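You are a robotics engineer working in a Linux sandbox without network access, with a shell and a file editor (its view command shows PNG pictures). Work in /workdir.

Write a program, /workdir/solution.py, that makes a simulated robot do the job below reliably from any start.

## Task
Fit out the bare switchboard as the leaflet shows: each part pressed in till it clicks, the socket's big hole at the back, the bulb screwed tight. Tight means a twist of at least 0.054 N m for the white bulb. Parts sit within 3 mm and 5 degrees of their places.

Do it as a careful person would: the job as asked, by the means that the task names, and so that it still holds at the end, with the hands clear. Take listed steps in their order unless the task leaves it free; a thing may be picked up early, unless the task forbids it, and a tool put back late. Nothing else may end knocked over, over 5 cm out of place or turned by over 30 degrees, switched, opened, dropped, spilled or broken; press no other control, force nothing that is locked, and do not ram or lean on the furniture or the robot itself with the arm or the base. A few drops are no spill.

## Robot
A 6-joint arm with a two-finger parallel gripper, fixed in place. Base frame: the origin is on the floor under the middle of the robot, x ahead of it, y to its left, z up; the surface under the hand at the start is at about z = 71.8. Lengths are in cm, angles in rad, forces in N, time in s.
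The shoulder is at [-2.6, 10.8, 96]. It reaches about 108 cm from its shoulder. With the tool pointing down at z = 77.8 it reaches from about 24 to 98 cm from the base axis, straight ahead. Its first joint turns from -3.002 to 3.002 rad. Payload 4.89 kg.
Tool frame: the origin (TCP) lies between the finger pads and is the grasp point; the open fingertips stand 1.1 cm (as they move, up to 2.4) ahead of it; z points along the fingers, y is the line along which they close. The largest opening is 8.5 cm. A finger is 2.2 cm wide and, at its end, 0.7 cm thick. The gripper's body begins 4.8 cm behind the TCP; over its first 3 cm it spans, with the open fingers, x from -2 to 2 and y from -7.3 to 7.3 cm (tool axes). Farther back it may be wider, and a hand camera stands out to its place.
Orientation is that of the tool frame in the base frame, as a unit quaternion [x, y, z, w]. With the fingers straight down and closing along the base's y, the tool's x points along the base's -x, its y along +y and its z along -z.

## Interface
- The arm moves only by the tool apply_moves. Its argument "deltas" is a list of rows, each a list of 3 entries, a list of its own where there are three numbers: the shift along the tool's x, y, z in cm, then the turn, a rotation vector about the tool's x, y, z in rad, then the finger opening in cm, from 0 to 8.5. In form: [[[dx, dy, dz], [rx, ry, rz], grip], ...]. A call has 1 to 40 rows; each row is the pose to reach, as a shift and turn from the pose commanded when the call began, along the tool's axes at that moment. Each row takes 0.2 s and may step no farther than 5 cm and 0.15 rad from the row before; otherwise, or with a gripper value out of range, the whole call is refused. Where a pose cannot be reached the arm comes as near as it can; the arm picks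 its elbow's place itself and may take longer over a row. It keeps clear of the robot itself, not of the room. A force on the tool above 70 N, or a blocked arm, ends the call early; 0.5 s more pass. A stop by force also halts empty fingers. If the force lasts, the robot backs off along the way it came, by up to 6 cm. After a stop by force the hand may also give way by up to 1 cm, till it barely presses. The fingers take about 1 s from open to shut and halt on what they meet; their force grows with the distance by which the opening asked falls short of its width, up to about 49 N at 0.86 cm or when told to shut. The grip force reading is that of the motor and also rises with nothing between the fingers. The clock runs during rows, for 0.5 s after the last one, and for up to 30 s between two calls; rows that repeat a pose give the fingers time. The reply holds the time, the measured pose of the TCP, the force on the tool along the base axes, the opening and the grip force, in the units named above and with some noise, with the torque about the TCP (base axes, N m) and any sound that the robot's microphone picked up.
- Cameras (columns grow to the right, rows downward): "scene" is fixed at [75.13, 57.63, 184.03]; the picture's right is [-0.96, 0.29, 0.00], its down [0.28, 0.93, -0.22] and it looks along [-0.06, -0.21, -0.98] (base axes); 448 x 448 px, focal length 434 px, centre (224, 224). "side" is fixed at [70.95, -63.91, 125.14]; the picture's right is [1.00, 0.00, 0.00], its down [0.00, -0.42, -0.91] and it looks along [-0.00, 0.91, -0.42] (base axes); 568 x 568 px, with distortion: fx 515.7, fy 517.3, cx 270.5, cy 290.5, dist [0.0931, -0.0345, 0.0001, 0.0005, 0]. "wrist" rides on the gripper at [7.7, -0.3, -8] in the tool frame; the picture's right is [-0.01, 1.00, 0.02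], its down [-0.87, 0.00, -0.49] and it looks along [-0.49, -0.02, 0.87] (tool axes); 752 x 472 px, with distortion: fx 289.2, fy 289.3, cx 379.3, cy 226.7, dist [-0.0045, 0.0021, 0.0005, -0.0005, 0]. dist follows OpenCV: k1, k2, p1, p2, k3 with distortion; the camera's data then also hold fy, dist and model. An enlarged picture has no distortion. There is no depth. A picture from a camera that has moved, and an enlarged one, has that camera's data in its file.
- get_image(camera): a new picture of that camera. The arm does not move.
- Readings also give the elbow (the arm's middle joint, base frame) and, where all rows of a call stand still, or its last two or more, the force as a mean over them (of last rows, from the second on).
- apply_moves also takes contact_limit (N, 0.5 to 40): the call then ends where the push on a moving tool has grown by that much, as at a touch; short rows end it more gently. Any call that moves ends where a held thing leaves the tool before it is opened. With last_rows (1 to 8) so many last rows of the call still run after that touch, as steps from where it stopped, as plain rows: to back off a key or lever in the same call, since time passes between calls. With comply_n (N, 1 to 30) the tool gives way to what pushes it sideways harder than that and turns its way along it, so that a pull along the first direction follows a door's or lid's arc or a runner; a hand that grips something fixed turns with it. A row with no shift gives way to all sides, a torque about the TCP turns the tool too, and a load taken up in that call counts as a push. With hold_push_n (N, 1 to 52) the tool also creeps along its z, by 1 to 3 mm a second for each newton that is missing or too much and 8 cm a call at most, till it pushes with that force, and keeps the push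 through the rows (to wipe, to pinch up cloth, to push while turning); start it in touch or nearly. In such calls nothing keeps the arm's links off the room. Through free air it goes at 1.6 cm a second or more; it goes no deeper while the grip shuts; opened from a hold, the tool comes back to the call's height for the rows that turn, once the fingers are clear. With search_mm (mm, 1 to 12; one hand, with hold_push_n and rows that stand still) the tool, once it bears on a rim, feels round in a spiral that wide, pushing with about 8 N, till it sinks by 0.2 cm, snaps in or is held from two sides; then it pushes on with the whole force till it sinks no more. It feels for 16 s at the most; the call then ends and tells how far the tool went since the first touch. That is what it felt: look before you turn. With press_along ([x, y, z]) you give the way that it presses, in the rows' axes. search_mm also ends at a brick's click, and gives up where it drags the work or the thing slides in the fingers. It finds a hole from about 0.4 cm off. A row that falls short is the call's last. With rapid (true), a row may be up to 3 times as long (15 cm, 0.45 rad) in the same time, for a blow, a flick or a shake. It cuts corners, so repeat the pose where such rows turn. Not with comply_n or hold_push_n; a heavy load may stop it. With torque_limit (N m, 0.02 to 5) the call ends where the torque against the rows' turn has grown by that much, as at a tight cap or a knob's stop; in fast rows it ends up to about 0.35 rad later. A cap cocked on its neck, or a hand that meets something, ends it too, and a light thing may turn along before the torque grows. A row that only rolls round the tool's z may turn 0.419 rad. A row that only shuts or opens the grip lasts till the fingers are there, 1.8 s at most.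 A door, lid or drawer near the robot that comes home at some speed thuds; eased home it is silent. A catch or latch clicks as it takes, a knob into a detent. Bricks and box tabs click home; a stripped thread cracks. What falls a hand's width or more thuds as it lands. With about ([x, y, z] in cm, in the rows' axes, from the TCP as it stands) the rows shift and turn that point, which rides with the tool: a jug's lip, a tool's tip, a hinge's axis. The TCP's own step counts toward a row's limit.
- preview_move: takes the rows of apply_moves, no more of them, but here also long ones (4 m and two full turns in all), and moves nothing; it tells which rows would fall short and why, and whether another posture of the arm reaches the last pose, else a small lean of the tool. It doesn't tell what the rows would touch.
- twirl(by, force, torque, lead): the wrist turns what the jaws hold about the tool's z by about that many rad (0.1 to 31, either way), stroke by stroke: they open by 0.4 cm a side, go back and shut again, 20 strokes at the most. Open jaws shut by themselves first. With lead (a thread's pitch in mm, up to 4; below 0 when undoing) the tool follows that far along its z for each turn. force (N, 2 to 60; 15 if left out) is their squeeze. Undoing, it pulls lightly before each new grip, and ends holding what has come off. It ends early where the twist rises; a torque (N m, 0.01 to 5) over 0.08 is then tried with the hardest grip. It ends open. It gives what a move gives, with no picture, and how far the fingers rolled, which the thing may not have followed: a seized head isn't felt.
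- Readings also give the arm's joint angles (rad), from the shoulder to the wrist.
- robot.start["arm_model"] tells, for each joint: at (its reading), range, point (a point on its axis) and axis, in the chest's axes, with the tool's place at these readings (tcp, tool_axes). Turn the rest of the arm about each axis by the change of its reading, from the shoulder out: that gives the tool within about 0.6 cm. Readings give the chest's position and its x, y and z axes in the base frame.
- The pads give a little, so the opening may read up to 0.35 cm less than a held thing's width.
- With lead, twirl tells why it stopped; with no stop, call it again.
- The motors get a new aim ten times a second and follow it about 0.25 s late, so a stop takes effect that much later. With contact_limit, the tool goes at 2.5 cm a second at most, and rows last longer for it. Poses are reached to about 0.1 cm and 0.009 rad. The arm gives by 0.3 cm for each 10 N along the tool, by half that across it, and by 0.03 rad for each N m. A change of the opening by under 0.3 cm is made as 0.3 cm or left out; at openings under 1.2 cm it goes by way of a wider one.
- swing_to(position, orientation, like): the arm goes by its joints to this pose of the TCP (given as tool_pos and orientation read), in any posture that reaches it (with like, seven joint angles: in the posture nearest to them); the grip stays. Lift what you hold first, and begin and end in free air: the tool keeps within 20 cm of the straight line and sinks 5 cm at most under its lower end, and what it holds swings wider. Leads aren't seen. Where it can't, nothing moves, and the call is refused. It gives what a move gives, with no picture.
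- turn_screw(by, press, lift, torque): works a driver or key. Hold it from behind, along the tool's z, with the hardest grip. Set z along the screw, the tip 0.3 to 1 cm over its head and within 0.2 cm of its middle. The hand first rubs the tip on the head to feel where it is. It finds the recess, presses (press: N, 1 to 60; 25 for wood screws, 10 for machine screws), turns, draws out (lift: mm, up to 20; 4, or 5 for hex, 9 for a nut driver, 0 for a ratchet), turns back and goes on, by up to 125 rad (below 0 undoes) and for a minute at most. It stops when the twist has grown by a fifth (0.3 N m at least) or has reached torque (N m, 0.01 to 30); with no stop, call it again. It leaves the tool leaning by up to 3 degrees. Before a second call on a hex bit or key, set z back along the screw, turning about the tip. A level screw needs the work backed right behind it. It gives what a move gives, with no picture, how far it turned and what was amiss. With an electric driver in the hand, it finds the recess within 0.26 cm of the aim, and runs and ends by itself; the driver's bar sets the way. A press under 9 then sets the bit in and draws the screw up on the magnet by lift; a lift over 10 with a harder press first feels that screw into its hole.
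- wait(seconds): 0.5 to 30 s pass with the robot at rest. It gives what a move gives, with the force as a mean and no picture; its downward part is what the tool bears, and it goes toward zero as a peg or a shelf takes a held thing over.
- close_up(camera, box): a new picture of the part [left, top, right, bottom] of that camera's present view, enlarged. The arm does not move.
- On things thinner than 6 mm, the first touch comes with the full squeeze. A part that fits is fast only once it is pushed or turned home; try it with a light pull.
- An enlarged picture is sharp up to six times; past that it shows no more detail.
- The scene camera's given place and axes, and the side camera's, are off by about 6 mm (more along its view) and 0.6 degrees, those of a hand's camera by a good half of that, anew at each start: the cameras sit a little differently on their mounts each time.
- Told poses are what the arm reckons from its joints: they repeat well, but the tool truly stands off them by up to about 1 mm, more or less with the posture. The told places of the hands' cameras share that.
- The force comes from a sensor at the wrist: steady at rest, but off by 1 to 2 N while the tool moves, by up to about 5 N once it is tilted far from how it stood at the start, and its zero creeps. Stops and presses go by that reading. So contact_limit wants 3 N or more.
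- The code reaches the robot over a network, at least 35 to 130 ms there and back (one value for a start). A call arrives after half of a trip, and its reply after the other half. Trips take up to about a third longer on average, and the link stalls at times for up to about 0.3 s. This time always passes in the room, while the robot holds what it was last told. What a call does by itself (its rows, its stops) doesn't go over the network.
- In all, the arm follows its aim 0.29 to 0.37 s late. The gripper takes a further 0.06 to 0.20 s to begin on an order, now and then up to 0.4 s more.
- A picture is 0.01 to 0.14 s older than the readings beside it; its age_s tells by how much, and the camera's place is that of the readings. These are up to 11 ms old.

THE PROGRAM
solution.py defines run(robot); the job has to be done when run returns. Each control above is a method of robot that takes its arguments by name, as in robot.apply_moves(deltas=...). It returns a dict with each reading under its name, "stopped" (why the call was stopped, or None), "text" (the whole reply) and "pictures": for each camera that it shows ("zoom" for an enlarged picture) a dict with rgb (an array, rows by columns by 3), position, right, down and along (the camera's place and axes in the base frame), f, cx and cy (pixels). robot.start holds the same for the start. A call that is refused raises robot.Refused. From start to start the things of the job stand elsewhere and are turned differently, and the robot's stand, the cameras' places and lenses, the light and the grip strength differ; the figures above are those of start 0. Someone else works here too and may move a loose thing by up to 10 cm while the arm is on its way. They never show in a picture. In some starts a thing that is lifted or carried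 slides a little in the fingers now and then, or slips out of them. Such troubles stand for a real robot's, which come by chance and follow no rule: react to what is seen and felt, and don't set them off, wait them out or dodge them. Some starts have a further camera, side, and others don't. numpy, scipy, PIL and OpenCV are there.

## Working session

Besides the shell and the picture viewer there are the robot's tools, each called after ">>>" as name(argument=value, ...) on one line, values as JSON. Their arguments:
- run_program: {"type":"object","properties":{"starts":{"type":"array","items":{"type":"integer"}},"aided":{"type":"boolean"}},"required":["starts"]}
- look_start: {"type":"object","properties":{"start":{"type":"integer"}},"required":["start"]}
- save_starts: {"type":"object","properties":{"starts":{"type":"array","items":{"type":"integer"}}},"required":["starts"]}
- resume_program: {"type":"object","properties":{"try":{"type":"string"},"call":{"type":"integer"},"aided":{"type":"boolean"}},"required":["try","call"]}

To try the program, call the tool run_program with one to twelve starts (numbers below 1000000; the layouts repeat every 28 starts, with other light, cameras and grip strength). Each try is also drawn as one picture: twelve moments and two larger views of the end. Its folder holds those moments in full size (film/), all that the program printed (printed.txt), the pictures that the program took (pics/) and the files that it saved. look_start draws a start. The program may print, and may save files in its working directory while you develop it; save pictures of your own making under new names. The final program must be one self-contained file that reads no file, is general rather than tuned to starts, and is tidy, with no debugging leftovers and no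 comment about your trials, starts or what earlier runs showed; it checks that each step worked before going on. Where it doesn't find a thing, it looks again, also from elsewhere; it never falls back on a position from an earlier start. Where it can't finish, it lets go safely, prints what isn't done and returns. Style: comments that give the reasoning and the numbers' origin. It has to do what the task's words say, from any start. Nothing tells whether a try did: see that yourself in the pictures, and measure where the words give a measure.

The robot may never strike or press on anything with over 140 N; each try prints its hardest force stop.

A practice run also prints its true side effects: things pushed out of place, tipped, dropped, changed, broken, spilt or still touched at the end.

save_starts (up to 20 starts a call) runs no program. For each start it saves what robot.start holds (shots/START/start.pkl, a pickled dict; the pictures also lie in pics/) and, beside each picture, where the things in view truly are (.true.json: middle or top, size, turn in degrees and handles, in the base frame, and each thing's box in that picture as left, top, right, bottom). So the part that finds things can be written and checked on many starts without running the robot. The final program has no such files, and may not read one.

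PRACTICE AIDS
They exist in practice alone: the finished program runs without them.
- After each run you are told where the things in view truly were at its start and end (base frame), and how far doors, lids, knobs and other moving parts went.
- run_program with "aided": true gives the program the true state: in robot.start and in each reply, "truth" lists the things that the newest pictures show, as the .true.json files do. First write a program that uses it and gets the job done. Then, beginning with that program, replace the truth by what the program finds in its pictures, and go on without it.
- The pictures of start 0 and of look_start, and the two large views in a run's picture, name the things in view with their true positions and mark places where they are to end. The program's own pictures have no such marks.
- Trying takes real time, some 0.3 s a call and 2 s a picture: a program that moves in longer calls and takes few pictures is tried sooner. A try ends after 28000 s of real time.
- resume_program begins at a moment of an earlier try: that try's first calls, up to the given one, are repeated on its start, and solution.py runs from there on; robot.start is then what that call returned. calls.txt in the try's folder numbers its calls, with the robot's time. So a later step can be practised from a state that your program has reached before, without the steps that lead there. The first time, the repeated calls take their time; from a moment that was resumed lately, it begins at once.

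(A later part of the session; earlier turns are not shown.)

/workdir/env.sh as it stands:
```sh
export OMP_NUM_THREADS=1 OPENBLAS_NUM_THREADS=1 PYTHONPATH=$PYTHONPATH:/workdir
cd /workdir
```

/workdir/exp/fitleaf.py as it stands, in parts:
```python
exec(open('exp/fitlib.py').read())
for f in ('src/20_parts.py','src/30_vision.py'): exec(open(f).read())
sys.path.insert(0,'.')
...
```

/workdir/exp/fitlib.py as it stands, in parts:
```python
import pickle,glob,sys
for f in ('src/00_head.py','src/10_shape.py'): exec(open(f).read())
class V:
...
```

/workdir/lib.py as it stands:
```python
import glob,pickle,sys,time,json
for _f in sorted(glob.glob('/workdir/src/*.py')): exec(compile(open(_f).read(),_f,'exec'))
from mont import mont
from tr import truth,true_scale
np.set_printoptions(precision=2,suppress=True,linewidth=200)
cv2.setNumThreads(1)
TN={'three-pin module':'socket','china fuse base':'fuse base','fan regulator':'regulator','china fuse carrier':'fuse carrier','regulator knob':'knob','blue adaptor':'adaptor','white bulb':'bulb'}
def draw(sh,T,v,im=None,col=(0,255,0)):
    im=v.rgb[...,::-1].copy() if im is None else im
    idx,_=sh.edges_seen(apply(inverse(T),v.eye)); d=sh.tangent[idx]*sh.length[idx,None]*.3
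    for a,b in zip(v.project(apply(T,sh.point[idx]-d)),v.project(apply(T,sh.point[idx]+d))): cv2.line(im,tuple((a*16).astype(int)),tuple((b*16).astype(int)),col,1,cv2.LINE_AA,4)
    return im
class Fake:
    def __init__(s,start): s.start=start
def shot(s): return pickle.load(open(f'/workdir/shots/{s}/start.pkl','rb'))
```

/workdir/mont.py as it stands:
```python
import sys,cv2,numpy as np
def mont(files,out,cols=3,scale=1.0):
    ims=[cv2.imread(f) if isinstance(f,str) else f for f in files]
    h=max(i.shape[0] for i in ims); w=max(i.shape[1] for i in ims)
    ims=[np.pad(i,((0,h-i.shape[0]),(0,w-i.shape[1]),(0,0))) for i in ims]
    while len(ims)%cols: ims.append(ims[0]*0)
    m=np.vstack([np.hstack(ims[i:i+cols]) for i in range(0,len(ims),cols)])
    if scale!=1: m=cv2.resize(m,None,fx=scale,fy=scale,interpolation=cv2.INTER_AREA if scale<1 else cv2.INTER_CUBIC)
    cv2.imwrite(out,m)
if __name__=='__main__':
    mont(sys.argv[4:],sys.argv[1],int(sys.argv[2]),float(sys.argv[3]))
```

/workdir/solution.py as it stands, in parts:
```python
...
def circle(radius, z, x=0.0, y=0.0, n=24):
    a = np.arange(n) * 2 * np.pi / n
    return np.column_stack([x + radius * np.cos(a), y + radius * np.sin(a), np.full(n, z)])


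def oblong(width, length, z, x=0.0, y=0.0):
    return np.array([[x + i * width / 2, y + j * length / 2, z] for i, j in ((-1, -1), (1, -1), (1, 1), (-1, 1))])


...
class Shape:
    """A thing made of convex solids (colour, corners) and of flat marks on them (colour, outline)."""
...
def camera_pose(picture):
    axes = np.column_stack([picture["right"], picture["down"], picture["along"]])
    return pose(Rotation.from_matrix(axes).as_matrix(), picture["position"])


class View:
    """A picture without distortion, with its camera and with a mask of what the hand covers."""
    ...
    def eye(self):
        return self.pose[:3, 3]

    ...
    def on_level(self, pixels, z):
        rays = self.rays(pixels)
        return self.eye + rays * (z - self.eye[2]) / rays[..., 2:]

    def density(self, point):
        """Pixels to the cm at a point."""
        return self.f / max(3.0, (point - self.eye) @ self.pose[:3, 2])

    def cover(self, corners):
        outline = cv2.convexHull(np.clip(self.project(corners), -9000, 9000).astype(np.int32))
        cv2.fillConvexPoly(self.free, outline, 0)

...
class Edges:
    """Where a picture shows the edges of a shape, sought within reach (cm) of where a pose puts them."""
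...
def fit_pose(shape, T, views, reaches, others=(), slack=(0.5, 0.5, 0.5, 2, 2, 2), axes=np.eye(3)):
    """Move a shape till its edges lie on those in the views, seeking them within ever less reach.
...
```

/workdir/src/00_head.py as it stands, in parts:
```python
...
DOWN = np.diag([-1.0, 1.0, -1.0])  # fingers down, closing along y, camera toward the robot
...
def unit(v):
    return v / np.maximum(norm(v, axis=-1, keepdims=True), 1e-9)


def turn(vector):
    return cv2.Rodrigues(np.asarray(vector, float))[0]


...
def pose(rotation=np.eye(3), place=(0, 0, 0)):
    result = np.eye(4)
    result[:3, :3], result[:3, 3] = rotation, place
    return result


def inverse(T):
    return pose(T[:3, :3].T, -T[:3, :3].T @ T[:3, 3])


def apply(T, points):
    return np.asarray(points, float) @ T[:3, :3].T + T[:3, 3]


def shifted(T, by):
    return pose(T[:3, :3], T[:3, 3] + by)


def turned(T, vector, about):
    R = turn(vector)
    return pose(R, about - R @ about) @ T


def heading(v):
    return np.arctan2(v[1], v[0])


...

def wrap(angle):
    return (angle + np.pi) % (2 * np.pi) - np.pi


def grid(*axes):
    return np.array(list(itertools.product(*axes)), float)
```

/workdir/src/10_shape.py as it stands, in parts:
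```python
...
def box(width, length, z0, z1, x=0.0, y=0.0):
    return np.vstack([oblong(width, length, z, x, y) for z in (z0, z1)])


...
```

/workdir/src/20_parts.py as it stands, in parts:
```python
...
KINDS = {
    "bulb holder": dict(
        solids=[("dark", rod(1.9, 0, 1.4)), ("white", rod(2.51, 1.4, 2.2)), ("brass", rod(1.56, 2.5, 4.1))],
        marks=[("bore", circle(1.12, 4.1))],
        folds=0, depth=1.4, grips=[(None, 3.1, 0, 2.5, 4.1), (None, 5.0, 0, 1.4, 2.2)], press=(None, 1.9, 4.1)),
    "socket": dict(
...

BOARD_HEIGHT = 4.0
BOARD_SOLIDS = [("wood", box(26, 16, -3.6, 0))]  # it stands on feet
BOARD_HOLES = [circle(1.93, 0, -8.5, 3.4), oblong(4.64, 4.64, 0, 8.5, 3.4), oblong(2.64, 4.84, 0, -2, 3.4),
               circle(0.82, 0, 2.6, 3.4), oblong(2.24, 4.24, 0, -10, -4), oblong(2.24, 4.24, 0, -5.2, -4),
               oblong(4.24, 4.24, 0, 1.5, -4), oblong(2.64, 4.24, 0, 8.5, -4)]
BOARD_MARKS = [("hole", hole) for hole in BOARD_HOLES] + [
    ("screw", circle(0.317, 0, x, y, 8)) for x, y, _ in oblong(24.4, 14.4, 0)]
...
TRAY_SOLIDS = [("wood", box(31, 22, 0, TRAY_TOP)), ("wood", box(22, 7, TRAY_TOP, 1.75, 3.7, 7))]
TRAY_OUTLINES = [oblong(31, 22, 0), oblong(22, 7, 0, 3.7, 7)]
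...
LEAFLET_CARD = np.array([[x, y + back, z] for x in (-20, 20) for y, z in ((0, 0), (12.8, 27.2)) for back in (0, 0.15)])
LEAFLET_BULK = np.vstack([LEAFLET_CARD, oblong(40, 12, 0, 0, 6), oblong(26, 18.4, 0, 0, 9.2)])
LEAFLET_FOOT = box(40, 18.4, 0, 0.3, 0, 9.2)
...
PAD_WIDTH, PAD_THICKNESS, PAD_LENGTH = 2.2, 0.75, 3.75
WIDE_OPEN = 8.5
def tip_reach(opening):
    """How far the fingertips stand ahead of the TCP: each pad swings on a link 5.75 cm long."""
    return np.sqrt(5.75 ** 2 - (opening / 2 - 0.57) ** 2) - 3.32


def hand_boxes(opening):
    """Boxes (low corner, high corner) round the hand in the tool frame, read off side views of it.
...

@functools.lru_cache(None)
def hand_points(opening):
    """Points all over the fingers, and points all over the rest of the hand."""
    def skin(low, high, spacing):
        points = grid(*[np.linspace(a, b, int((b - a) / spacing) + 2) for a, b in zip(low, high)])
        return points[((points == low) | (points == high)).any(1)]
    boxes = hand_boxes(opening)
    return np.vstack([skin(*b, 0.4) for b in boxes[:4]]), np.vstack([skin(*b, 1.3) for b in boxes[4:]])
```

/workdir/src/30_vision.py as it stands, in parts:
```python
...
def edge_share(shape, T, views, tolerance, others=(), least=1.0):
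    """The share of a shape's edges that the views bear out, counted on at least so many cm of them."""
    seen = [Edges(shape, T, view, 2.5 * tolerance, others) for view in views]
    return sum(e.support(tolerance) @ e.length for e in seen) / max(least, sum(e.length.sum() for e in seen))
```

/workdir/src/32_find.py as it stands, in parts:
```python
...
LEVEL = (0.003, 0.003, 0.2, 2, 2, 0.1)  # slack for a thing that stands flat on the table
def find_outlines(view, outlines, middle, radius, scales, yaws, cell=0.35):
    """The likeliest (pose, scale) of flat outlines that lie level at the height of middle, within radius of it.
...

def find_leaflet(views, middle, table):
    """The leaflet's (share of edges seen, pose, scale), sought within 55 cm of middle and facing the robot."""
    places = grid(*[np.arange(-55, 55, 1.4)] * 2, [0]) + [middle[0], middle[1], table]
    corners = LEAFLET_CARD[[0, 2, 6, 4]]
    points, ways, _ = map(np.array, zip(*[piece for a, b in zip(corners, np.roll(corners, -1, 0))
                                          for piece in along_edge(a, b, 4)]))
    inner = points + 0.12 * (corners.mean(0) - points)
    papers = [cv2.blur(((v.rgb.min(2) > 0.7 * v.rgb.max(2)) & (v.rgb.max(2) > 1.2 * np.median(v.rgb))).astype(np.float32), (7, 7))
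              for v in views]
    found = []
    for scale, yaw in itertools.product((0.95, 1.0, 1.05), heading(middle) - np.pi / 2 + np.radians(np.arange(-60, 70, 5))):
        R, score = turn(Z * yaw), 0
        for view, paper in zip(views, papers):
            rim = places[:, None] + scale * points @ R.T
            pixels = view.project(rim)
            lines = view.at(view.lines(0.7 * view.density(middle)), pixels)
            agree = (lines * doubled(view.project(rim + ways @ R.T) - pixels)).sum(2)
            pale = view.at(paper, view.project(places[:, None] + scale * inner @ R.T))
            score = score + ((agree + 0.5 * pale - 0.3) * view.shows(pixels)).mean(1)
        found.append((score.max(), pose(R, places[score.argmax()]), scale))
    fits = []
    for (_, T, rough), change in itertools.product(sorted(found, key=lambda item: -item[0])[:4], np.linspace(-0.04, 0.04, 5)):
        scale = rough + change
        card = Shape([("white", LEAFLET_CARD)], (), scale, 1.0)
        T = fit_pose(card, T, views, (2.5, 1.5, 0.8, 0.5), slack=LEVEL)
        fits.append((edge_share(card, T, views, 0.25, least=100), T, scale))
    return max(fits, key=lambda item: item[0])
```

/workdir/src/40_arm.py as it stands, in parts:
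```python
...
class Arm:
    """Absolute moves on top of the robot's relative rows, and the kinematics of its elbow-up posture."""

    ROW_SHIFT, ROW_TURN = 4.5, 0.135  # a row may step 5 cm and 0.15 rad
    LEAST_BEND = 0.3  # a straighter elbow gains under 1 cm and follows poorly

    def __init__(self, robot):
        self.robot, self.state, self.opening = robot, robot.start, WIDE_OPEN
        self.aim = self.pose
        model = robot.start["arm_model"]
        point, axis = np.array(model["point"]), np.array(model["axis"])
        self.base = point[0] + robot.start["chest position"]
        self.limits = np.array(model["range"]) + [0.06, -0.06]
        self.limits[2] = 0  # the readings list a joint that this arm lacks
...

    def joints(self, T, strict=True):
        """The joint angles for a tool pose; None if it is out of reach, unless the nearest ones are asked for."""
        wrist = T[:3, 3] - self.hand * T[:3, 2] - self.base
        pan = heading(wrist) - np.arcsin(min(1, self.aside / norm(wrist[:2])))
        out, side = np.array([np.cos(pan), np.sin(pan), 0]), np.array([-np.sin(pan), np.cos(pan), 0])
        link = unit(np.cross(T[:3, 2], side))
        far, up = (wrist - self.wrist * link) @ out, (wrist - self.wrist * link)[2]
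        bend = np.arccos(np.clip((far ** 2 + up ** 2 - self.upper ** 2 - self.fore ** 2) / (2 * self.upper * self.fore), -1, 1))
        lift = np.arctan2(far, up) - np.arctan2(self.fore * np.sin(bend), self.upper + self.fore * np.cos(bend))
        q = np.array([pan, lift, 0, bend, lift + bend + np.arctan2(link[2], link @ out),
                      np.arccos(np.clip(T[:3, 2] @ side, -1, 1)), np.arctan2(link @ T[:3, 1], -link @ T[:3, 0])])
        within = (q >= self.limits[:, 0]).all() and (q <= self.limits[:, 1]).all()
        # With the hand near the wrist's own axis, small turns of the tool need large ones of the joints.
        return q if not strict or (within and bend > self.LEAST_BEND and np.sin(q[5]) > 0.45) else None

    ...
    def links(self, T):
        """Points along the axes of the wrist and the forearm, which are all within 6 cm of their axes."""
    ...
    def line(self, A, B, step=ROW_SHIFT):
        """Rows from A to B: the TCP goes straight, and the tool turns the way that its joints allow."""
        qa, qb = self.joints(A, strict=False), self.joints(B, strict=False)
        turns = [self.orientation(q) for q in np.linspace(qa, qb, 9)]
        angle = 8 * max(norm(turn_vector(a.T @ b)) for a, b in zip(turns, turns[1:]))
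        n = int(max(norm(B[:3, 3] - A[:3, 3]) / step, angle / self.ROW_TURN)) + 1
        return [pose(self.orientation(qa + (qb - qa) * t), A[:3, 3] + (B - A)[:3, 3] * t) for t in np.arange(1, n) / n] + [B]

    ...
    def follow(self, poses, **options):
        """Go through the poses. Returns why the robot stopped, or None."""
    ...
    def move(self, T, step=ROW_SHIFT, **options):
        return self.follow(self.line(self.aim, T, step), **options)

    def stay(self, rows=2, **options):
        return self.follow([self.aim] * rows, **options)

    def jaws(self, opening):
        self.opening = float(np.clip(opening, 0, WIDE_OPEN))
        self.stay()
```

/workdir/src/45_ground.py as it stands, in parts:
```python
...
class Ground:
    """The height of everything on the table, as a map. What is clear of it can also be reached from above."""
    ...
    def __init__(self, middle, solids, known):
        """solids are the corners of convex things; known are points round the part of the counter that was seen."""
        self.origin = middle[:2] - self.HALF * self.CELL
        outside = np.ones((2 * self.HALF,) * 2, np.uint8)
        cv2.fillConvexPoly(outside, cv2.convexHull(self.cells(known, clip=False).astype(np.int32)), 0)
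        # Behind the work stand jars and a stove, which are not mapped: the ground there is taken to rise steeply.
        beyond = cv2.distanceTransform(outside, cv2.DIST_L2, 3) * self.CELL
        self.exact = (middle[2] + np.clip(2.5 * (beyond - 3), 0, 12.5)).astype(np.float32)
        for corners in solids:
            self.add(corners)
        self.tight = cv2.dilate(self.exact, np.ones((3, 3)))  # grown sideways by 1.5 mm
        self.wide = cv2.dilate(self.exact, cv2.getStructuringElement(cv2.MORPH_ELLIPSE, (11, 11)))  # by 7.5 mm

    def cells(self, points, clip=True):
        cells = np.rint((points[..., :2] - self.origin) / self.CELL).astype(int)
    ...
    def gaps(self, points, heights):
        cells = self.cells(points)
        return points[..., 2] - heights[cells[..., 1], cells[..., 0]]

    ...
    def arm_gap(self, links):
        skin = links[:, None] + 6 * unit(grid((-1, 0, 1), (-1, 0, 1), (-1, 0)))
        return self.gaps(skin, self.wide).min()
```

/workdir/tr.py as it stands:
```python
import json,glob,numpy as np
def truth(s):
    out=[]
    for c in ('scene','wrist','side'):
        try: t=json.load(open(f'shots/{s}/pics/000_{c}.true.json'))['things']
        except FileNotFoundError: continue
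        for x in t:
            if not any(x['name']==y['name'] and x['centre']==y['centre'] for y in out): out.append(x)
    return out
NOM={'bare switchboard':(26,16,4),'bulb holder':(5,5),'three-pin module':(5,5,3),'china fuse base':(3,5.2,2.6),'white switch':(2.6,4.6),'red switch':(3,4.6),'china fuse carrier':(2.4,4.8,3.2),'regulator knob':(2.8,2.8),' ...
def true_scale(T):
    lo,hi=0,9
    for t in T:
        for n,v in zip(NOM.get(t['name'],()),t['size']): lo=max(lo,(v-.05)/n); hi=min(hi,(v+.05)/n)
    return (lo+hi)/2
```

View /workdir/v/a.png

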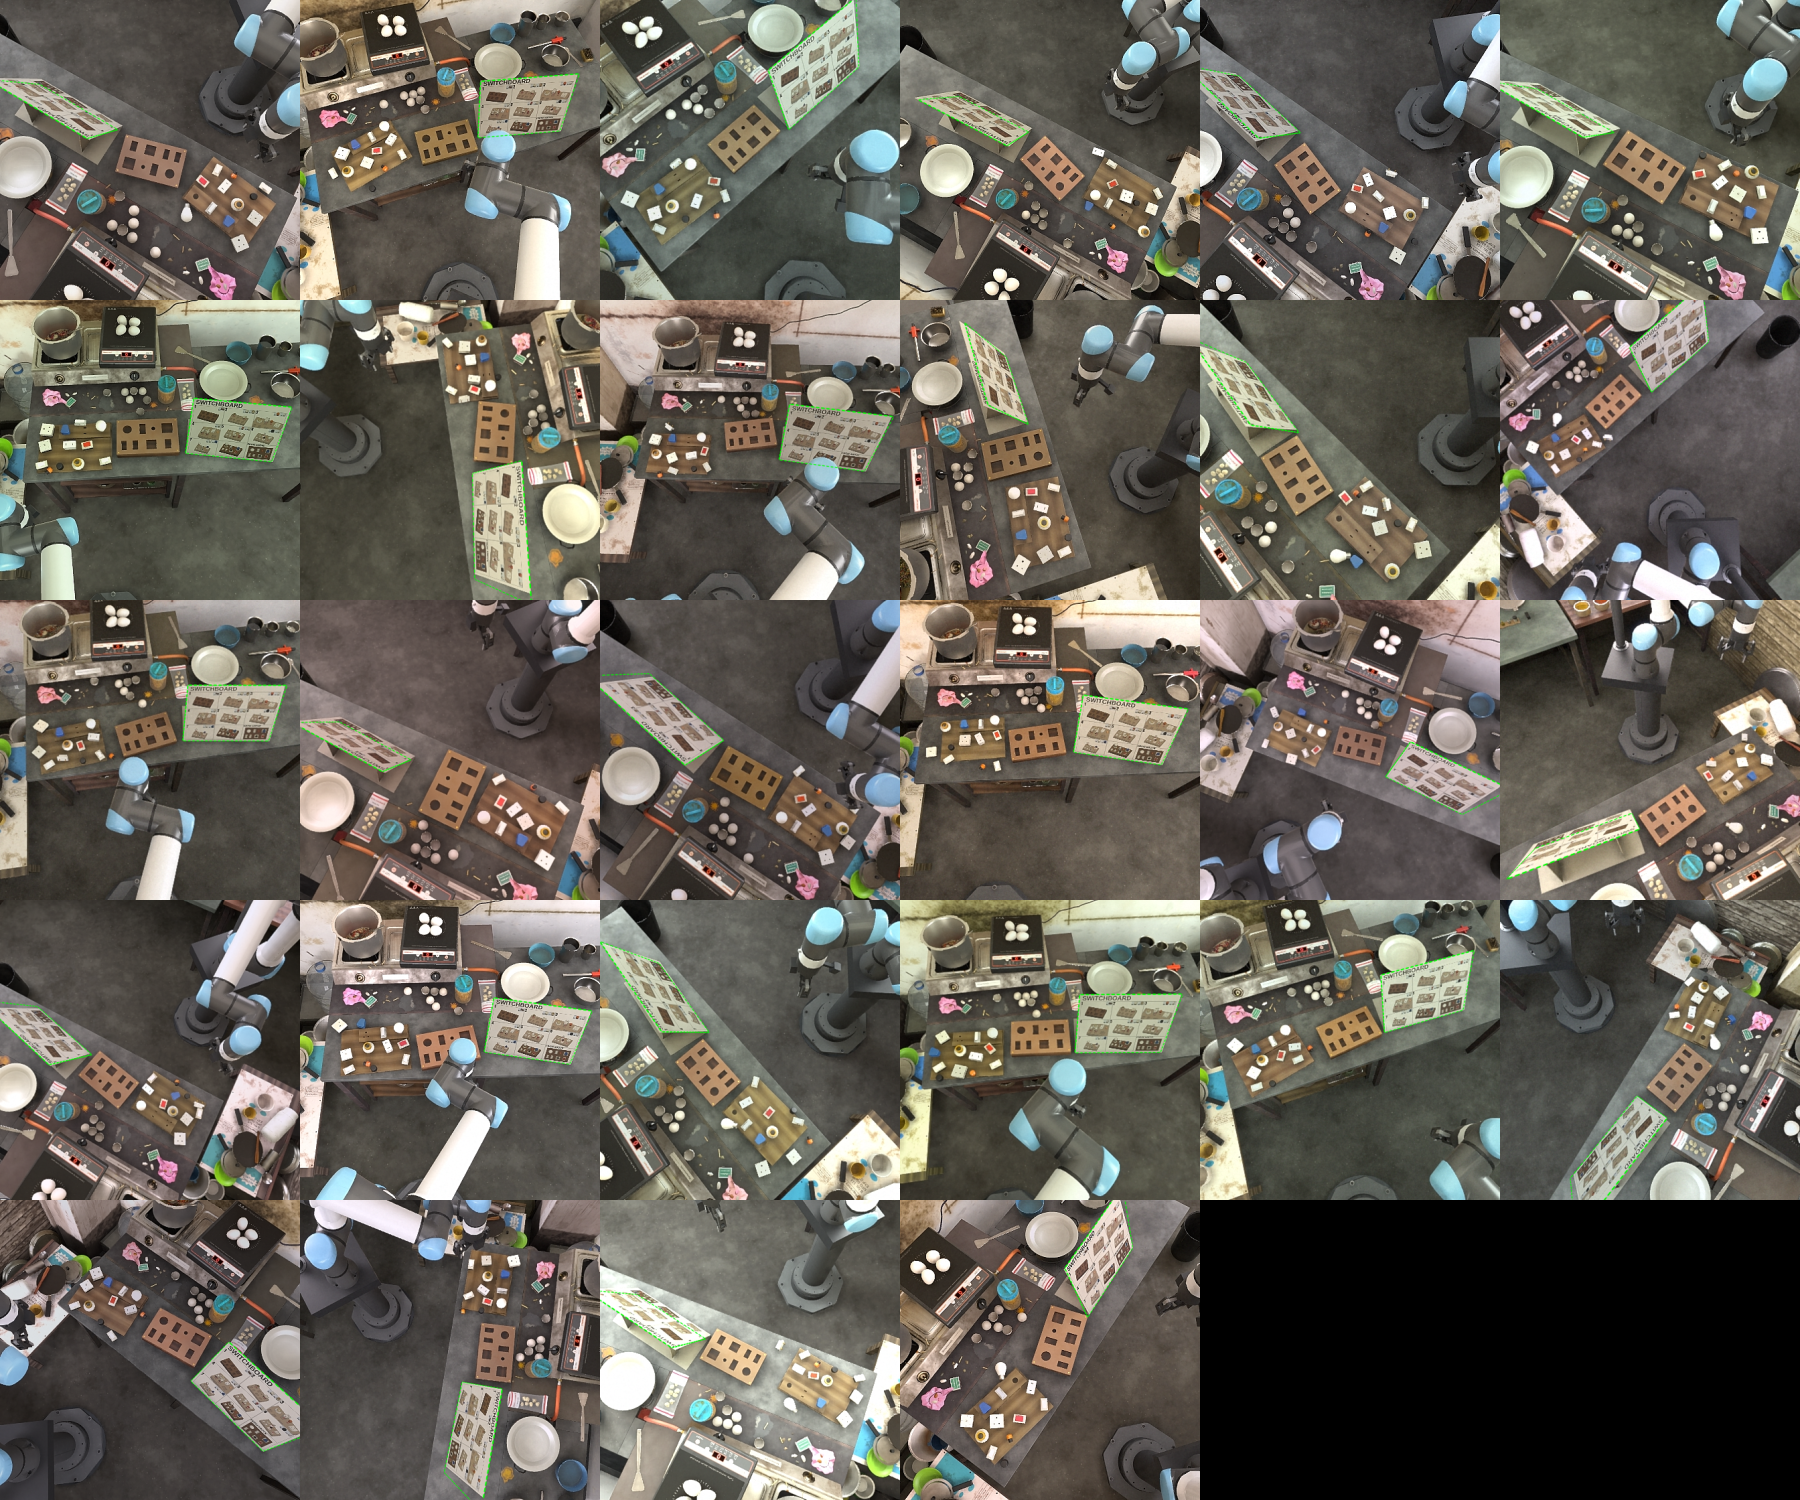

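```bash
. /workdir/env.sh && python3 - <<'E'
import re
p='src/20_parts.py'; s=open(p).read()
s=s.replace("oblong(40, 12, 0, 0, 6)","oblong(40, 13, 0, 0, 6.5)")
open(p,'w').write(s)
p='src/32_find.py'; s=open(p).read()
s=s.replace('''def find_leaflet(views, middle, table):
    """The leaflet's (share of edges seen, pose, scale), sought within 55 cm of middle and facing the robot."""
    places = grid(*[np.arange(-55, 55, 1.4)] * 2, [0]) + [middle[0], middle[1], table]
''','''@functools.lru_cache(None)
def board_shape(scale):
    return Shape(BOARD_SOLIDS, BOARD_MARKS, scale, 0.5)


def find_board(view, middle, radius, scales, fitted=()):
    """The board's (share of edges seen, pose, scale); fitted lists (shape, pose on the board) of its parts."""
    fits, pixel = [], 1 / view.density(middle)
    outlines = [oblong(26, 16, 0)] + BOARD_HOLES[len(fitted):]
    for T, scale in find_outlines(view, outlines, middle, radius, scales, np.radians(range(0, 360, 4))):
        shape = board_shape(scale)
        for reaches in ((1, 0.6), (0.4, max(0.15, 1.5 * pixel))):
            others = [(part, T @ seat) for part, seat in fitted]
            T = fit_pose(shape, T, [view], reaches, others, slack=(0.01, 0.01, 0.2, 2, 2, 2))
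        fits.append((edge_share(shape, T, [view], max(0.08, 0.6 * pixel), others, least=80), T, scale))
    return max(fits, key=lambda item: item[0])


def find_tray(view, middle, radius, scale):
    """The tray's (share of edges seen, pose); middle lies on the table."""
    shape, fits = Shape(TRAY_SOLIDS, (), scale, 0.7), []
    for T, _ in find_outlines(view, TRAY_OUTLINES, middle + Z, radius, [scale], np.radians(range(0, 360, 3))):
        for half_turn in (0, np.pi):
            guess = shifted(T, -Z) @ pose(turn(Z * half_turn))
            guess = fit_pose(shape, guess, [view], (1, 0.6, 0.4, 0.3), slack=LEVEL)
            fits.append((edge_share(shape, guess, [view], 0.15, least=150), guess))
    return max(fits, key=lambda item: item[0])


def find_leaflet(views, middle, radius):
    """The leaflet's (share of edges seen, pose, scale), facing the robot; middle lies on the table."""
    places = grid(*[np.arange(-radius, radius, 1.4)] * 2, [0]) + middle
''')
open(p,'w').write(s)
p='src/45_ground.py'; s=open(p).read()
s=s.replace('''  # by 7.5 mm
''','''  # by 7.5 mm
        self.roomy = cv2.dilate(self.wide, np.ones((19, 19)))  # by over 2 cm, as fast moves cut corners
''')
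open(p,'w').write(s)
E
cat > src/42_eyes.py <<'E'
# ------------------------------------------------------------------ the cameras


class Eyes:
    """Takes pictures as Views. mount is how the hand camera truly sits, against its told place."""

    def __init__(self, robot, arm):
        self.robot, self.arm, self.mount = robot, arm, np.eye(4)
        self.lens = robot.get_image(camera="wrist")["pictures"]["wrist"]
        self.bracket = inverse(arm.pose) @ camera_pose(self.lens)
        # The clear field lies between the picture's top edge and the fingertips; angles are from the tool's z.
        place, along = self.bracket[:3, 3], self.bracket[:3, 2]
        top = np.arctan2(-along[0], along[2]) - np.arctan(self.lens["cy"] / self.lens["f"])
        tips = np.arctan2(place[0] - PAD_WIDTH / 2, tip_reach(WIDE_OPEN) - place[2])
        self.field_middle, self.field_half = (tips + top) / 2, (tips - top) / 2

    def scene(self):
        return View(self.robot.get_image(camera="scene")["pictures"]["scene"])

    def wide(self):
        return self.from_hand(self.robot.get_image(camera="wrist")["pictures"]["wrist"])

    def zoom(self, point, radius):
        """An enlarged picture that shows radius above and below the point, and 1.6 times that to the sides."""
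        lens, local = self.lens, apply(inverse(self.arm.pose @ self.bracket @ self.mount), point)
        size, depth = np.array(lens["rgb"].shape[1::-1]), max(local[2], 3)
        half = size * np.clip(radius * lens["f"] / depth / size[1], 1 / 12, 1 / 2)
        middle = np.clip([lens["cx"], lens["cy"]] + lens["f"] * local[:2] / depth, half, size - half)
        corners = [int(edge) for edge in (*(middle - half), *(middle + half))]
        return self.from_hand(self.robot.close_up(camera="wrist", box=corners)["pictures"]["zoom"])

    def from_hand(self, picture):
        view = View(picture, self.mount)
        for low, high in hand_boxes(np.clip(self.arm.width, 0, WIDE_OPEN))[:12]:
            view.cover(apply(self.tool(view), grid(*zip(low - 0.08, high + 0.08))))
        return view

    def tool(self, view):
        """The tool's pose when a view was taken, finer than the rounded readings tell it."""
        return view.told @ inverse(self.bracket)

    def vantage(self, point, distance, yaw, lean=0.0, side=0.0):
        """The tool pose that has a point in the clear field, side rad off its middle, with the tool leaning out."""
        R = turn(Z * yaw) @ DOWN @ turn(-Y * lean)
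        sight = unit(np.array([-np.tan(self.field_middle), np.tan(side), 1]))
        return pose(R, point - R @ (sight * distance + self.bracket[:3, 3]))


E
cat > src/50_bench.py <<'E'
# ------------------------------------------------------------------ the workplace


class Trouble(Exception):
    """A step did not work as planned."""


class Bench:
    """What is known of the workplace, how it is found out, and how to get about in it."""

    def __init__(self, robot):
        self.arm = Arm(robot)
        self.eyes = Eyes(robot, self.arm)
        self.table, self.scale = ROUGH_TABLE, 1.0
        self.board = self.tray = self.leaflet = None
        self.shapes = {}
        self.loose, self.clutter = [], []  # Parts lying about; corners of things that are no parts
        self.fitted = []  # Parts, posed in the board's frame
        self.held = None  # a Part, posed in the tool frame

    # ---- the map

    def on_board(self, place):
        return apply(self.board, np.multiply(place, self.scale))

    def bearing(self, point):
        return heading(point - self.arm.base)

    def inward(self, point):
        return unit((self.arm.base - point) * [1, 1, 0])

    def board_solids(self):
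        return [self.on_board(corners) for _, corners in BOARD_SOLIDS] + [
            apply(self.board @ part.pose, corners) for part in self.fitted for corners in part.shape.solids]

    def tray_solids(self):
        return [] if self.tray is None else [apply(self.tray, corners * self.scale) for _, corners in TRAY_SOLIDS]

    def ground(self, without=None, with_board=True):
        solids = self.leaflet + self.tray_solids() + self.clutter + (self.board_solids() if with_board else [])
        solids += [apply(part.pose, corners) for part in self.loose if part is not without for corners in part.shape.solids]
        known = [circle(45, 0) + self.arm.base, self.on_board(oblong(34, 22, 0))] + self.tray_solids()
        known += [circle(5, 0) + part.middle for part in self.loose]
        middle = self.board[:3, 3] + 20 * self.inward(self.board[:3, 3])
        return Ground(np.r_[middle[:2], self.table], solids, np.vstack(known))

    # ---- getting about

    def room(self, ground, T):
        """The height to spare under the hand, its load and the arm, with a wide berth to the sides."""
        points = np.vstack(hand_points(round(float(np.clip(self.arm.width, 0, WIDE_OPEN)), 1)))[::3]
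        if self.held:
            points = np.vstack([points, apply(self.held.pose, self.held.shape.corners)])
        return min(ground.gaps(apply(T, points), ground.roomy).min(), ground.arm_gap(self.arm.links(T)))

    def route(self, goal):
        """Rows to the goal: straight if that is clear, else up, across and down, as low as will do."""
        arm, ground, start = self.arm, self.ground(), self.arm.aim

        def clear(rows, least):
            return all(arm.joints(T, least_bend=0.15) is not None and self.room(ground, T) > least for T in rows)

        rows = arm.line(start, goal)
        if clear([start] + rows, 1.5):
            return rows
        for lift, back in sorted(itertools.product((0, 2, 4, 7, 11, 16, 24), (0, 2, 6, 14, 25)), key=sum):
            level = max(start[2, 3], goal[2, 3]) + lift
            a, b = (shifted(T, Z * (level - T[2, 3]) + back * self.inward(T[:3, 3])) for T in (start, goal))
            up, across, down = arm.line(start, a, 3), arm.line(a, b), arm.line(b, goal, 3)
            if clear([a] + across, 1.5) and all(clear(leg[:-1], min(1.5, self.room(ground, end)) - 0.01)
                                                for leg, end in ((up, start), (down, goal))):
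                return up + across + down
        raise Trouble("no clear way there")

    def travel(self, goal):
        stopped = self.arm.follow(self.route(goal) + [goal])
        if stopped:
            raise Trouble(f"stopped on the way: {stopped}")

    def go_to_any(self, poses):
        ground = self.ground()
        for T in poses:
            if self.arm.joints(T) is not None and self.room(ground, T) > 2:
                return self.travel(T)
        raise Trouble("no place to look from")

    def look(self, point, radius, side=0.0, yaw=0.0):
        """Move to where the point is in clear view, and take its picture."""
        distance = max(20, radius / np.tan(self.eyes.field_half))
        self.go_to_any(self.eyes.vantage(point, distance + more, self.bearing(point) + yaw, lean, side)
                       for more in (0, 6, 14) for lean in (0.1, 0.25, 0.4, 0.6))
        return self.eyes.zoom(point, radius)

    # ---- finding the large things

    def look_round(self):
        """Find the board and the leaflet from afar, measure board and camera from near, then find the tray."""
        start = self.arm.pose[:3, 3]
        for swing in (0, 0.5, -0.6):  # the arm may hide the board from the scene camera
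            if swing:
                self.stand_back(self.bearing(start) + swing)
            scene = self.eyes.scene()
            share, self.board, self.scale = find_board(scene, scene.on_level(scene.centre, self.table + BOARD_HEIGHT), 50, SIZES)
            if share > 0.62:
                break
        on_table = np.r_[self.board[:2, 3], self.table]
        _, leaflet, _ = find_leaflet([scene], on_table, 55)
        self.stand_back(self.bearing((on_table + 2 * leaflet[:3, 3]) / 3))
        front = self.eyes.wide()
        self.place_leaflet(front, leaflet[:3, 3])
        for _ in range(4):
            if self.calibrate():
                break
        else:
            raise Trouble("the switchboard was not found")
        self.shapes = {name: Shape(kind["solids"], kind["marks"], self.scale) for name, kind in KINDS.items()}
        front.pose = front.told @ self.eyes.mount
        self.place_leaflet(front, leaflet[:3, 3])
        self.locate_tray()

    def stand_back(self, bearing):
        """Look out over the counter from its front edge, higher than anything on it."""
        R = turn(Z * bearing)
        goal = pose(R @ DOWN @ turn(-Y * 0.55), np.r_[(self.arm.base + 52 * R[:, 0])[:2], self.table + 35])
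        self.arm.follow(self.arm.line(self.arm.aim, goal) + [goal])

    def place_leaflet(self, view, near):
        for radius in (15, 50):
            share, T, scale = find_leaflet([view], np.r_[near[:2], self.table], radius)
            if share > 0.45:
                break
        self.leaflet = [apply(T, corners * scale) for corners in (LEAFLET_BULK, LEAFLET_FOOT)]
        note("leaflet", share, T[:3, 3], heading(T[:, 0]), scale)

    def calibrate(self):
        """Measure the board's pose and size and the camera's mount from five views with the wrist turned
        different ways. False if they disagree, as when the board was moved meanwhile."""
        self.eyes.mount = np.eye(4)
        views, found = [self.look(self.board[:3, 3], 16)], []
        share, board, scale = find_board(views[0], np.r_[self.board[:2, 3], self.table + BOARD_HEIGHT], 16, SIZES)
        note("board", share, board[:3, 3], scale)
        if share < 0.5:
            return False
        self.board, self.scale = levelled(board), scale
        middle = board[:3, 3]
        for yaw in (None, 0.3, 1.9, -1.3, -2.6):
            if yaw is not None:
                self.go_to_any(self.eyes.vantage(middle + back * self.inward(middle), distance, self.bearing(middle) + yaw)
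                               for distance in (19, 24, 30) for back in (0, 3, 6, 9, 13, 18))
                views.append(self.eyes.zoom(middle, 12))
            T = fit_pose(board_shape(scale), board, views[-1:], (1.5, 1, 0.6, 0.3, 0.15), slack=(0.02, 0.02, 0.1, 2, 2, 1))
            found.append(Edges(board_shape(scale), T, views[-1], 0.2))

        def unpack(x):
            return shifted(turned(self.board, Z * x[0], middle), x[1:4]), pose(turn(x[4:7]), x[7:10]), 1 + x[10]

        def misfit(x, spread):
            T, mount, growth = unpack(x)
            errors = np.concatenate([e.errors(T, e.view.told @ mount, growth) for e in found]) / spread
            weights = np.concatenate([20 * e.strength * e.length / max(100, e.length.sum()) for e in found])
            # The mount is told to be off by about 0.35 cm and 0.007 rad.
            return np.r_[np.sign(errors) * np.sqrt(weights * np.log1p(errors ** 2)), x[4:7] / 0.007, x[7:10] / 0.35]

        x = np.zeros(11)
        for spread in (0.5, 0.1, 0.02):
            x = least_squares(misfit, x, args=(spread,)).x
        board, mount, growth = unpack(x)
        agreed = [(abs(e.errors(board, e.view.told @ mount, growth)) < 0.1) @ e.length / max(40, e.length.sum()) for e in found]
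        note("calibration", x, np.array(agreed))
        if min(agreed) < 0.5:
            return False
        self.board, self.scale = board, round(scale * growth, 4)
        self.table = board[2, 3] - BOARD_HEIGHT * self.scale
        # With the tool always down, the views can't tell the camera's height on it from the board's: a touch can.
        error = self.feel_board()
        note("touch", error)
        if abs(error) > 1.3:
            return False
        self.board, self.table = shifted(board, Z * error), self.table + error
        self.eyes.mount = shifted(mount, -error * self.eyes.bracket[2, :3])
        return edge_share(board_shape(self.scale), self.board, [self.look(middle, 10)], 0.1) > 0.6

    def feel_board(self):
        """How much higher than thought the board's top is, felt with shut fingers between its rows of holes."""
        arm, spot = self.arm, self.on_board((-1, -0.5, 0))
        yaw = self.bearing(spot) + wrap(2 * (heading(self.board[:, 0]) - self.bearing(spot) - np.pi / 2)) / 2
        arm.opening = 0.0
        leans = [turn(Z * yaw) @ DOWN @ turn(-Y * lean) for lean in (0, 0.15, 0.3, 0.5)]
        self.go_to_any(pose(R, spot + height * Z - tip_reach(0) * R[:, 2]) for height in (3, 5) for R in leans)
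        arm.stay(3)
        arm.move(shifted(arm.aim, Z * (spot[2] + 1.2 + tip_reach(0) - arm.aim[2, 3])), 0.5, contact_limit=4)
        arm.move(shifted(arm.aim, -2.8 * Z), 0.15, contact_limit=4)
        tips = apply(arm.pose, oblong(PAD_WIDTH, 1, tip_reach(0)))[:, 2].min()
        arm.move(shifted(arm.pose, 5 * Z + self.inward(spot)), 2)
        arm.jaws(WIDE_OPEN)
        return tips - spot[2]

    def locate_tray(self):
        middle = np.r_[self.board[:2, 3], self.table]
        for swing in (0.4, -0.4, 0.8):
            self.stand_back(self.bearing(middle) + swing)
            _, tray = find_tray(self.eyes.wide(), turned(pose(place=middle), Z * swing, self.arm.base)[:3, 3], 30, self.scale)
            share, tray = find_tray(self.look(tray[:3, 3], 17), np.r_[tray[:2, 3], self.table], 8, self.scale)
            note("tray", share, tray[:3, 3], heading(tray[:, 0]))
            if share > 0.4:
                self.tray = levelled(tray, self.table)
                return
        raise Trouble("the tray with the parts was not found")


E
python3 - <<'E'
p='src/00_head.py'; s=open(p).read()
s=s.replace('''def wrap(angle):''','''def levelled(T, z=None):
    return pose(turn(Z * heading(T[:, 0])), (T[0, 3], T[1, 3], T[2, 3] if z is None else z))


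def wrap(angle):''')
open(p,'w').write(s)
p='src/20_parts.py'; s=open(p).read()
s=s.replace('''BOARD_HEIGHT = 4.0
''','''ROUGH_TABLE = 71.8  # as the task tells it, good to about 1 cm; only the first search starts from it
SIZES = (0.94, 1.0, 1.06)  # the kit's sizes that this search tries
BOARD_HEIGHT = 4.0
''')
open(p,'w').write(s)
p='src/40_arm.py'; s=open(p).read()
s=s.replace('''    LEAST_BEND = 0.3  # a straighter elbow gains under 1 cm and follows poorly
''','')
s=s.replace('''    def joints(self, T, strict=True):
        """The joint angles for a tool pose; None if it is out of reach, unless the nearest ones are asked for."""''','''    def joints(self, T, strict=True, least_bend=0.3):
        """The joint angles for a tool pose; None if it is out of reach, unless the nearest ones are asked for.
        An elbow bent by less than 0.3 rad gains under 1 cm of reach, and follows poorly."""''').replace("self.LEAST_BEND","least_bend")
open(p,'w').write(s)
E
cat > src/01_note.py <<'E'
np.set_printoptions(precision=3, suppress=True, linewidth=200)  # DEV


def note(*items):  # DEV
    print(*[round(float(i), 3) if isinstance(i, (float, np.floating)) else i for i in items], flush=True)  # DEV


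E
cat > exp/e5.py <<'E'
import pickle,time,traceback
class Tap:
    def __init__(s,r): s.r=r; s.start=r.start; s.Refused=r.Refused; s.pics=[]; s.last=r.start
    def __getattr__(s,n):
        def f(**k):
            o=getattr(s.r,n)(**k)
            if 'tool_pos' in o: s.last=o
            for p in (o.get('pictures') or {}).values():
                q=dict(p,truth=o.get('truth'),grip=s.last['grip_width']); q['rgb']=cv2.imencode('.png',p['rgb'])[1]; s.pics.append(q)
            return o
        return f
def run(robot):
    r=Tap(robot); b=Bench(r); first=None
    try:
        b.look_round(); first=len(r.pics); c=b.tray[:3,3]+Z*2; u=b.inward(c); t=np.cross(Z,u)
        for i,j in ((0,0),(0,1),(1,1),(1,0),(1,-1),(0,-1),(-1,-1),(-1,0),(-1,1)):
            if i and not j: continue
            p=c+i*21*t+j*(14 if i==0 else 7.5)*u
            for side in (.35,-.35): b.look(p,11,side)
    except Exception: traceback.print_exc()
    print(b.arm.state['time'],time.process_time())
    pickle.dump(dict(pics=r.pics,first=first,board=b.board,tray=b.tray,scale=b.scale,table=b.table,mount=b.eyes.mount,bracket=b.eyes.bracket,leaflet=b.leaflet,truth=robot.start.get('truth')),open('data.pkl','wb'))
E
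cat src/*.py exp/e5.py > solution.py; df -h /workdir | tail -1; du -sh runs
```

```text
/dev/vda        252G  2.0G   80G   3% /
386M	runs
```

>>> run_program(starts=[21,13], aided=true)

```text
start 21: the program ran to its end; ended at 85 s after 55 calls; force stops 0; side effects: none; picture: runs/010_start21/film.png
truly, at the start (base frame, cm): bare switchboard middle [89.9, 35.4, 73.8], turned -54.0 degrees; bulb holder middle [63.5, 62.7, 74.7], turned 103.0 degrees; three-pin module middle [55.5, 56.0, 74.1], turned -68.0 degrees; china fuse base middle [65.3, 54.6, 73.9], turned -157.0 degrees; pilot lamp middle [58.3, 50.6, 74.0], turned 83.0 degrees; white switch middle [52.0, 65.2, 74.0], turned -109.0 degrees; white switch middle [67.2, 44.7, 74.0], turned 63.0 degrees; fan regulator middle [64.2, 74.5, 74.3], turned -109.0 degrees; red switch middle [72.0, 51.9, 74.0], turned -14.0 degrees; china fuse carrier middle [73.4, 60.8, 74.2], turned 127.0 degrees; regulator knob middle [48.4, 62.1, 73.5], turned -21.0 degrees; blue adaptor middle [56.2, 71.5, 74.4], turned -158.0 degrees; white bulb middle [78.2, 54.4, 76.3], turned -140.0 degrees
truly, at the end (base frame, cm): bare switchboard middle [89.9, 35.4, 73.8], turned -54.0 degrees; bulb holder middle [63.5, 62.7, 74.7], turned 103.0 degrees; three-pin module middle [55.5, 56.0, 74.1], turned -68.0 degrees; china fuse base middle [65.3, 54.6, 73.9], turned -157.0 degrees; pilot lamp middle [58.3, 50.6, 74.0], turned 83.0 degrees; white switch middle [52.0, 65.2, 74.0], turned -109.0 degrees; white switch middle [67.2, 44.7, 74.0], turned 63.0 degrees; fan regulator middle [64.2, 74.5, 74.3], turned -109.0 degrees; red switch middle [72.0, 51.9, 74.0], turned -14.0 degrees; china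 fuse carrier middle [73.4, 60.8, 74.2], turned 127.0 degrees; regulator knob middle [48.4, 62.1, 73.5], turned -21.0 degrees; blue adaptor middle [56.2, 71.5, 74.4], turned -158.0 degrees; white bulb middle [78.2, 54.4, 76.3], turned -140.0 degrees; fittings board middle [64.8, 59.7, 72.6], turned -53.0 degrees; spent match middle [86.8, 66.4, 71.7], turned 91.0 degrees; spent match middle [86.9, 68.6, 71.7], turned 28.0 degrees
leaflet 0.769 [105.118   1.731  71.727] -0.999 0.98
board 0.969 [89.148 35.1   78.761] 1.0
calibration [-0.004  0.801  0.225 -2.772  0.003 -0.005  0.001  0.102 -0.165 -0.107  0.069] [0.993 0.988 1.    1.    1.   ]
touch -0.054
leaflet 0.759 [104.324   1.496  71.761] -1.004 0.97
tray 0.503 [91.847 38.482 71.891] 2.23
84.6 10.267731557

start 13: the program ran to its end; ended at 87 s after 55 calls; force stops 0; side effects: none; picture: runs/010_start13/film.png
truly, at the start (base frame, cm): bare switchboard middle [75.0, 41.3, 74.3], turned -141.0 degrees; bulb holder middle [50.8, 72.1, 75.2], turned -11.0 degrees; three-pin module middle [56.0, 80.7, 74.6], turned 120.0 degrees; china fuse base middle [57.0, 59.5, 74.4], turned 100.0 degrees; pilot lamp middle [44.7, 55.3, 73.7], turned -156.0 degrees; white switch middle [39.4, 67.5, 74.6], turned -164.0 degrees; white switch middle [56.5, 46.3, 74.6], turned -89.0 degrees; fan regulator middle [55.3, 65.4, 74.8], turned -179.0 degrees; red switch middle [60.3, 54.5, 74.6], turned 122.0 degrees; china fuse carrier middle [65.1, 63.6, 74.7], turned 124.0 degrees; regulator knob middle [44.3, 61.0, 74.0], turned -177.0 degrees; blue adaptor middle [60.4, 70.8, 74.9], turned -53.0 degrees; white bulb middle [69.6, 56.8, 76.9], turned 93.0 degrees
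truly, at the end (base frame, cm): bare switchboard middle [75.0, 41.3, 74.3], turned -141.0 degrees; bulb holder middle [50.8, 72.1, 75.2], turned -11.0 degrees; three-pin module middle [56.0, 80.7, 74.6], turned 120.0 degrees; china fuse base middle [57.0, 59.5, 74.4], turned 100.0 degrees; pilot lamp middle [44.7, 55.3, 73.7], turned -156.0 degrees; white switch middle [39.4, 67.5, 74.6], turned -164.0 degrees; white switch middle [56.5, 46.3, 74.6], turned -89.0 degrees; fan regulator middle [55.3, 65.4, 74.8], turned -179.0 degrees; red switch middle [60.3, 54.5, 74.6], turned 122.0 degrees; china fuse carrier middle [65.1, 63.6, 74.7], turned 124.0 degrees; regulator knob middle [44.3, 61.0, 74.0], turned -177.0 degrees; blue adaptor middle [60.4, 70.8, 74.9], turned -53.0 degrees; white bulb middle [69.6, 56.8, 76.9], turned 93.0 degrees; fittings board middle [56.4, 62.9, 73.1], turned -56.0 degrees; matchbox middle [72.3, 80.0, 72.9], turned -3.0 degrees; matchbox tray middle [72.3, 80.0, 72.7], slid to 0.0 (shut 0.0, open 3.7)
truly, parts that move: matchbox tray slides from 0 (shut) to 37 (open) mm: 0 at the start, 0 to 0 on the way, 0 at the end
leaflet 0.746 [95.057  6.371 72.006] -0.939 0.93
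board 0.921 [74.955 41.141 77.731] 1.06
calibration [ 0.006  0.051  0.061 -1.343  0.001  0.005 -0.004 -0.164 -0.316  0.018  0.022] [0.979 0.996 1.    1.    1.   ]
touch 0.028
leaflet 0.754 [94.748  6.311 71.851] -0.947 0.93
tray 0.484 [73.069 42.776 72.166] -2.461
86.5 10.024542815
```

```bash
. /workdir/env.sh && cat >> lib.py <<'E'
def load(run):
    d=pickle.load(open(glob.glob(f'/workdir/runs/{run}')[-1]+'/data.pkl','rb'))
    for p in d['pics']: p['rgb']=cv2.imdecode(p['rgb'],1)
    return d
def hview(d,i):
    p=d['pics'][i]; v=View(p,d['mount']); tool=v.told@inverse(d['bracket'])
    for lo,hi in hand_boxes(np.clip(p['grip'],0,8.5))[:12]: v.cover(apply(tool,grid(*zip(lo-.08,hi+.08))))
    return v
def shade(v): return (v.rgb[...,::-1]*(.55+.45*v.free[...,None])+(1-v.free[...,None])*[60,0,0]).astype('u1').copy()
E
cat > exp/t3.py <<'E'
from lib import *
ims=[]
for r in ('010_start21','010_start13'):
    d=load(r); f=d['first']
    for i in (2,f-2):
        v=hview(d,i)
        if i>2:
            v.cover(apply(d['board'],box(28,18,-4,0)*d['scale'])); v.cover(d['leaflet'][0])
            m=np.r_[d['board'][:2,3],d['table']]
            q,T=find_tray(v,turned(pose(place=m),Z*.4,np.array([6,0,0]))[:3,3],30,d['scale']); print(q,T[:3,3],np.degrees(heading(T[:,0])))
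            ims.append(draw(Shape(TRAY_SOLIDS,(),d['scale'],1),T,v,shade(v)))
        else: ims.append(draw(Shape([('white',d['leaflet'][0][:8])],(),1,2),np.eye(4),v,shade(v)))
mont(ims,'v/a.png',2)
E
python3 exp/t3.py
```

```text
0.4803904169736017 [84.5  81.87 71.51] 130.22244226514246
0.553926719609302 [56.09 62.7  72.03] -55.1206408710028
```

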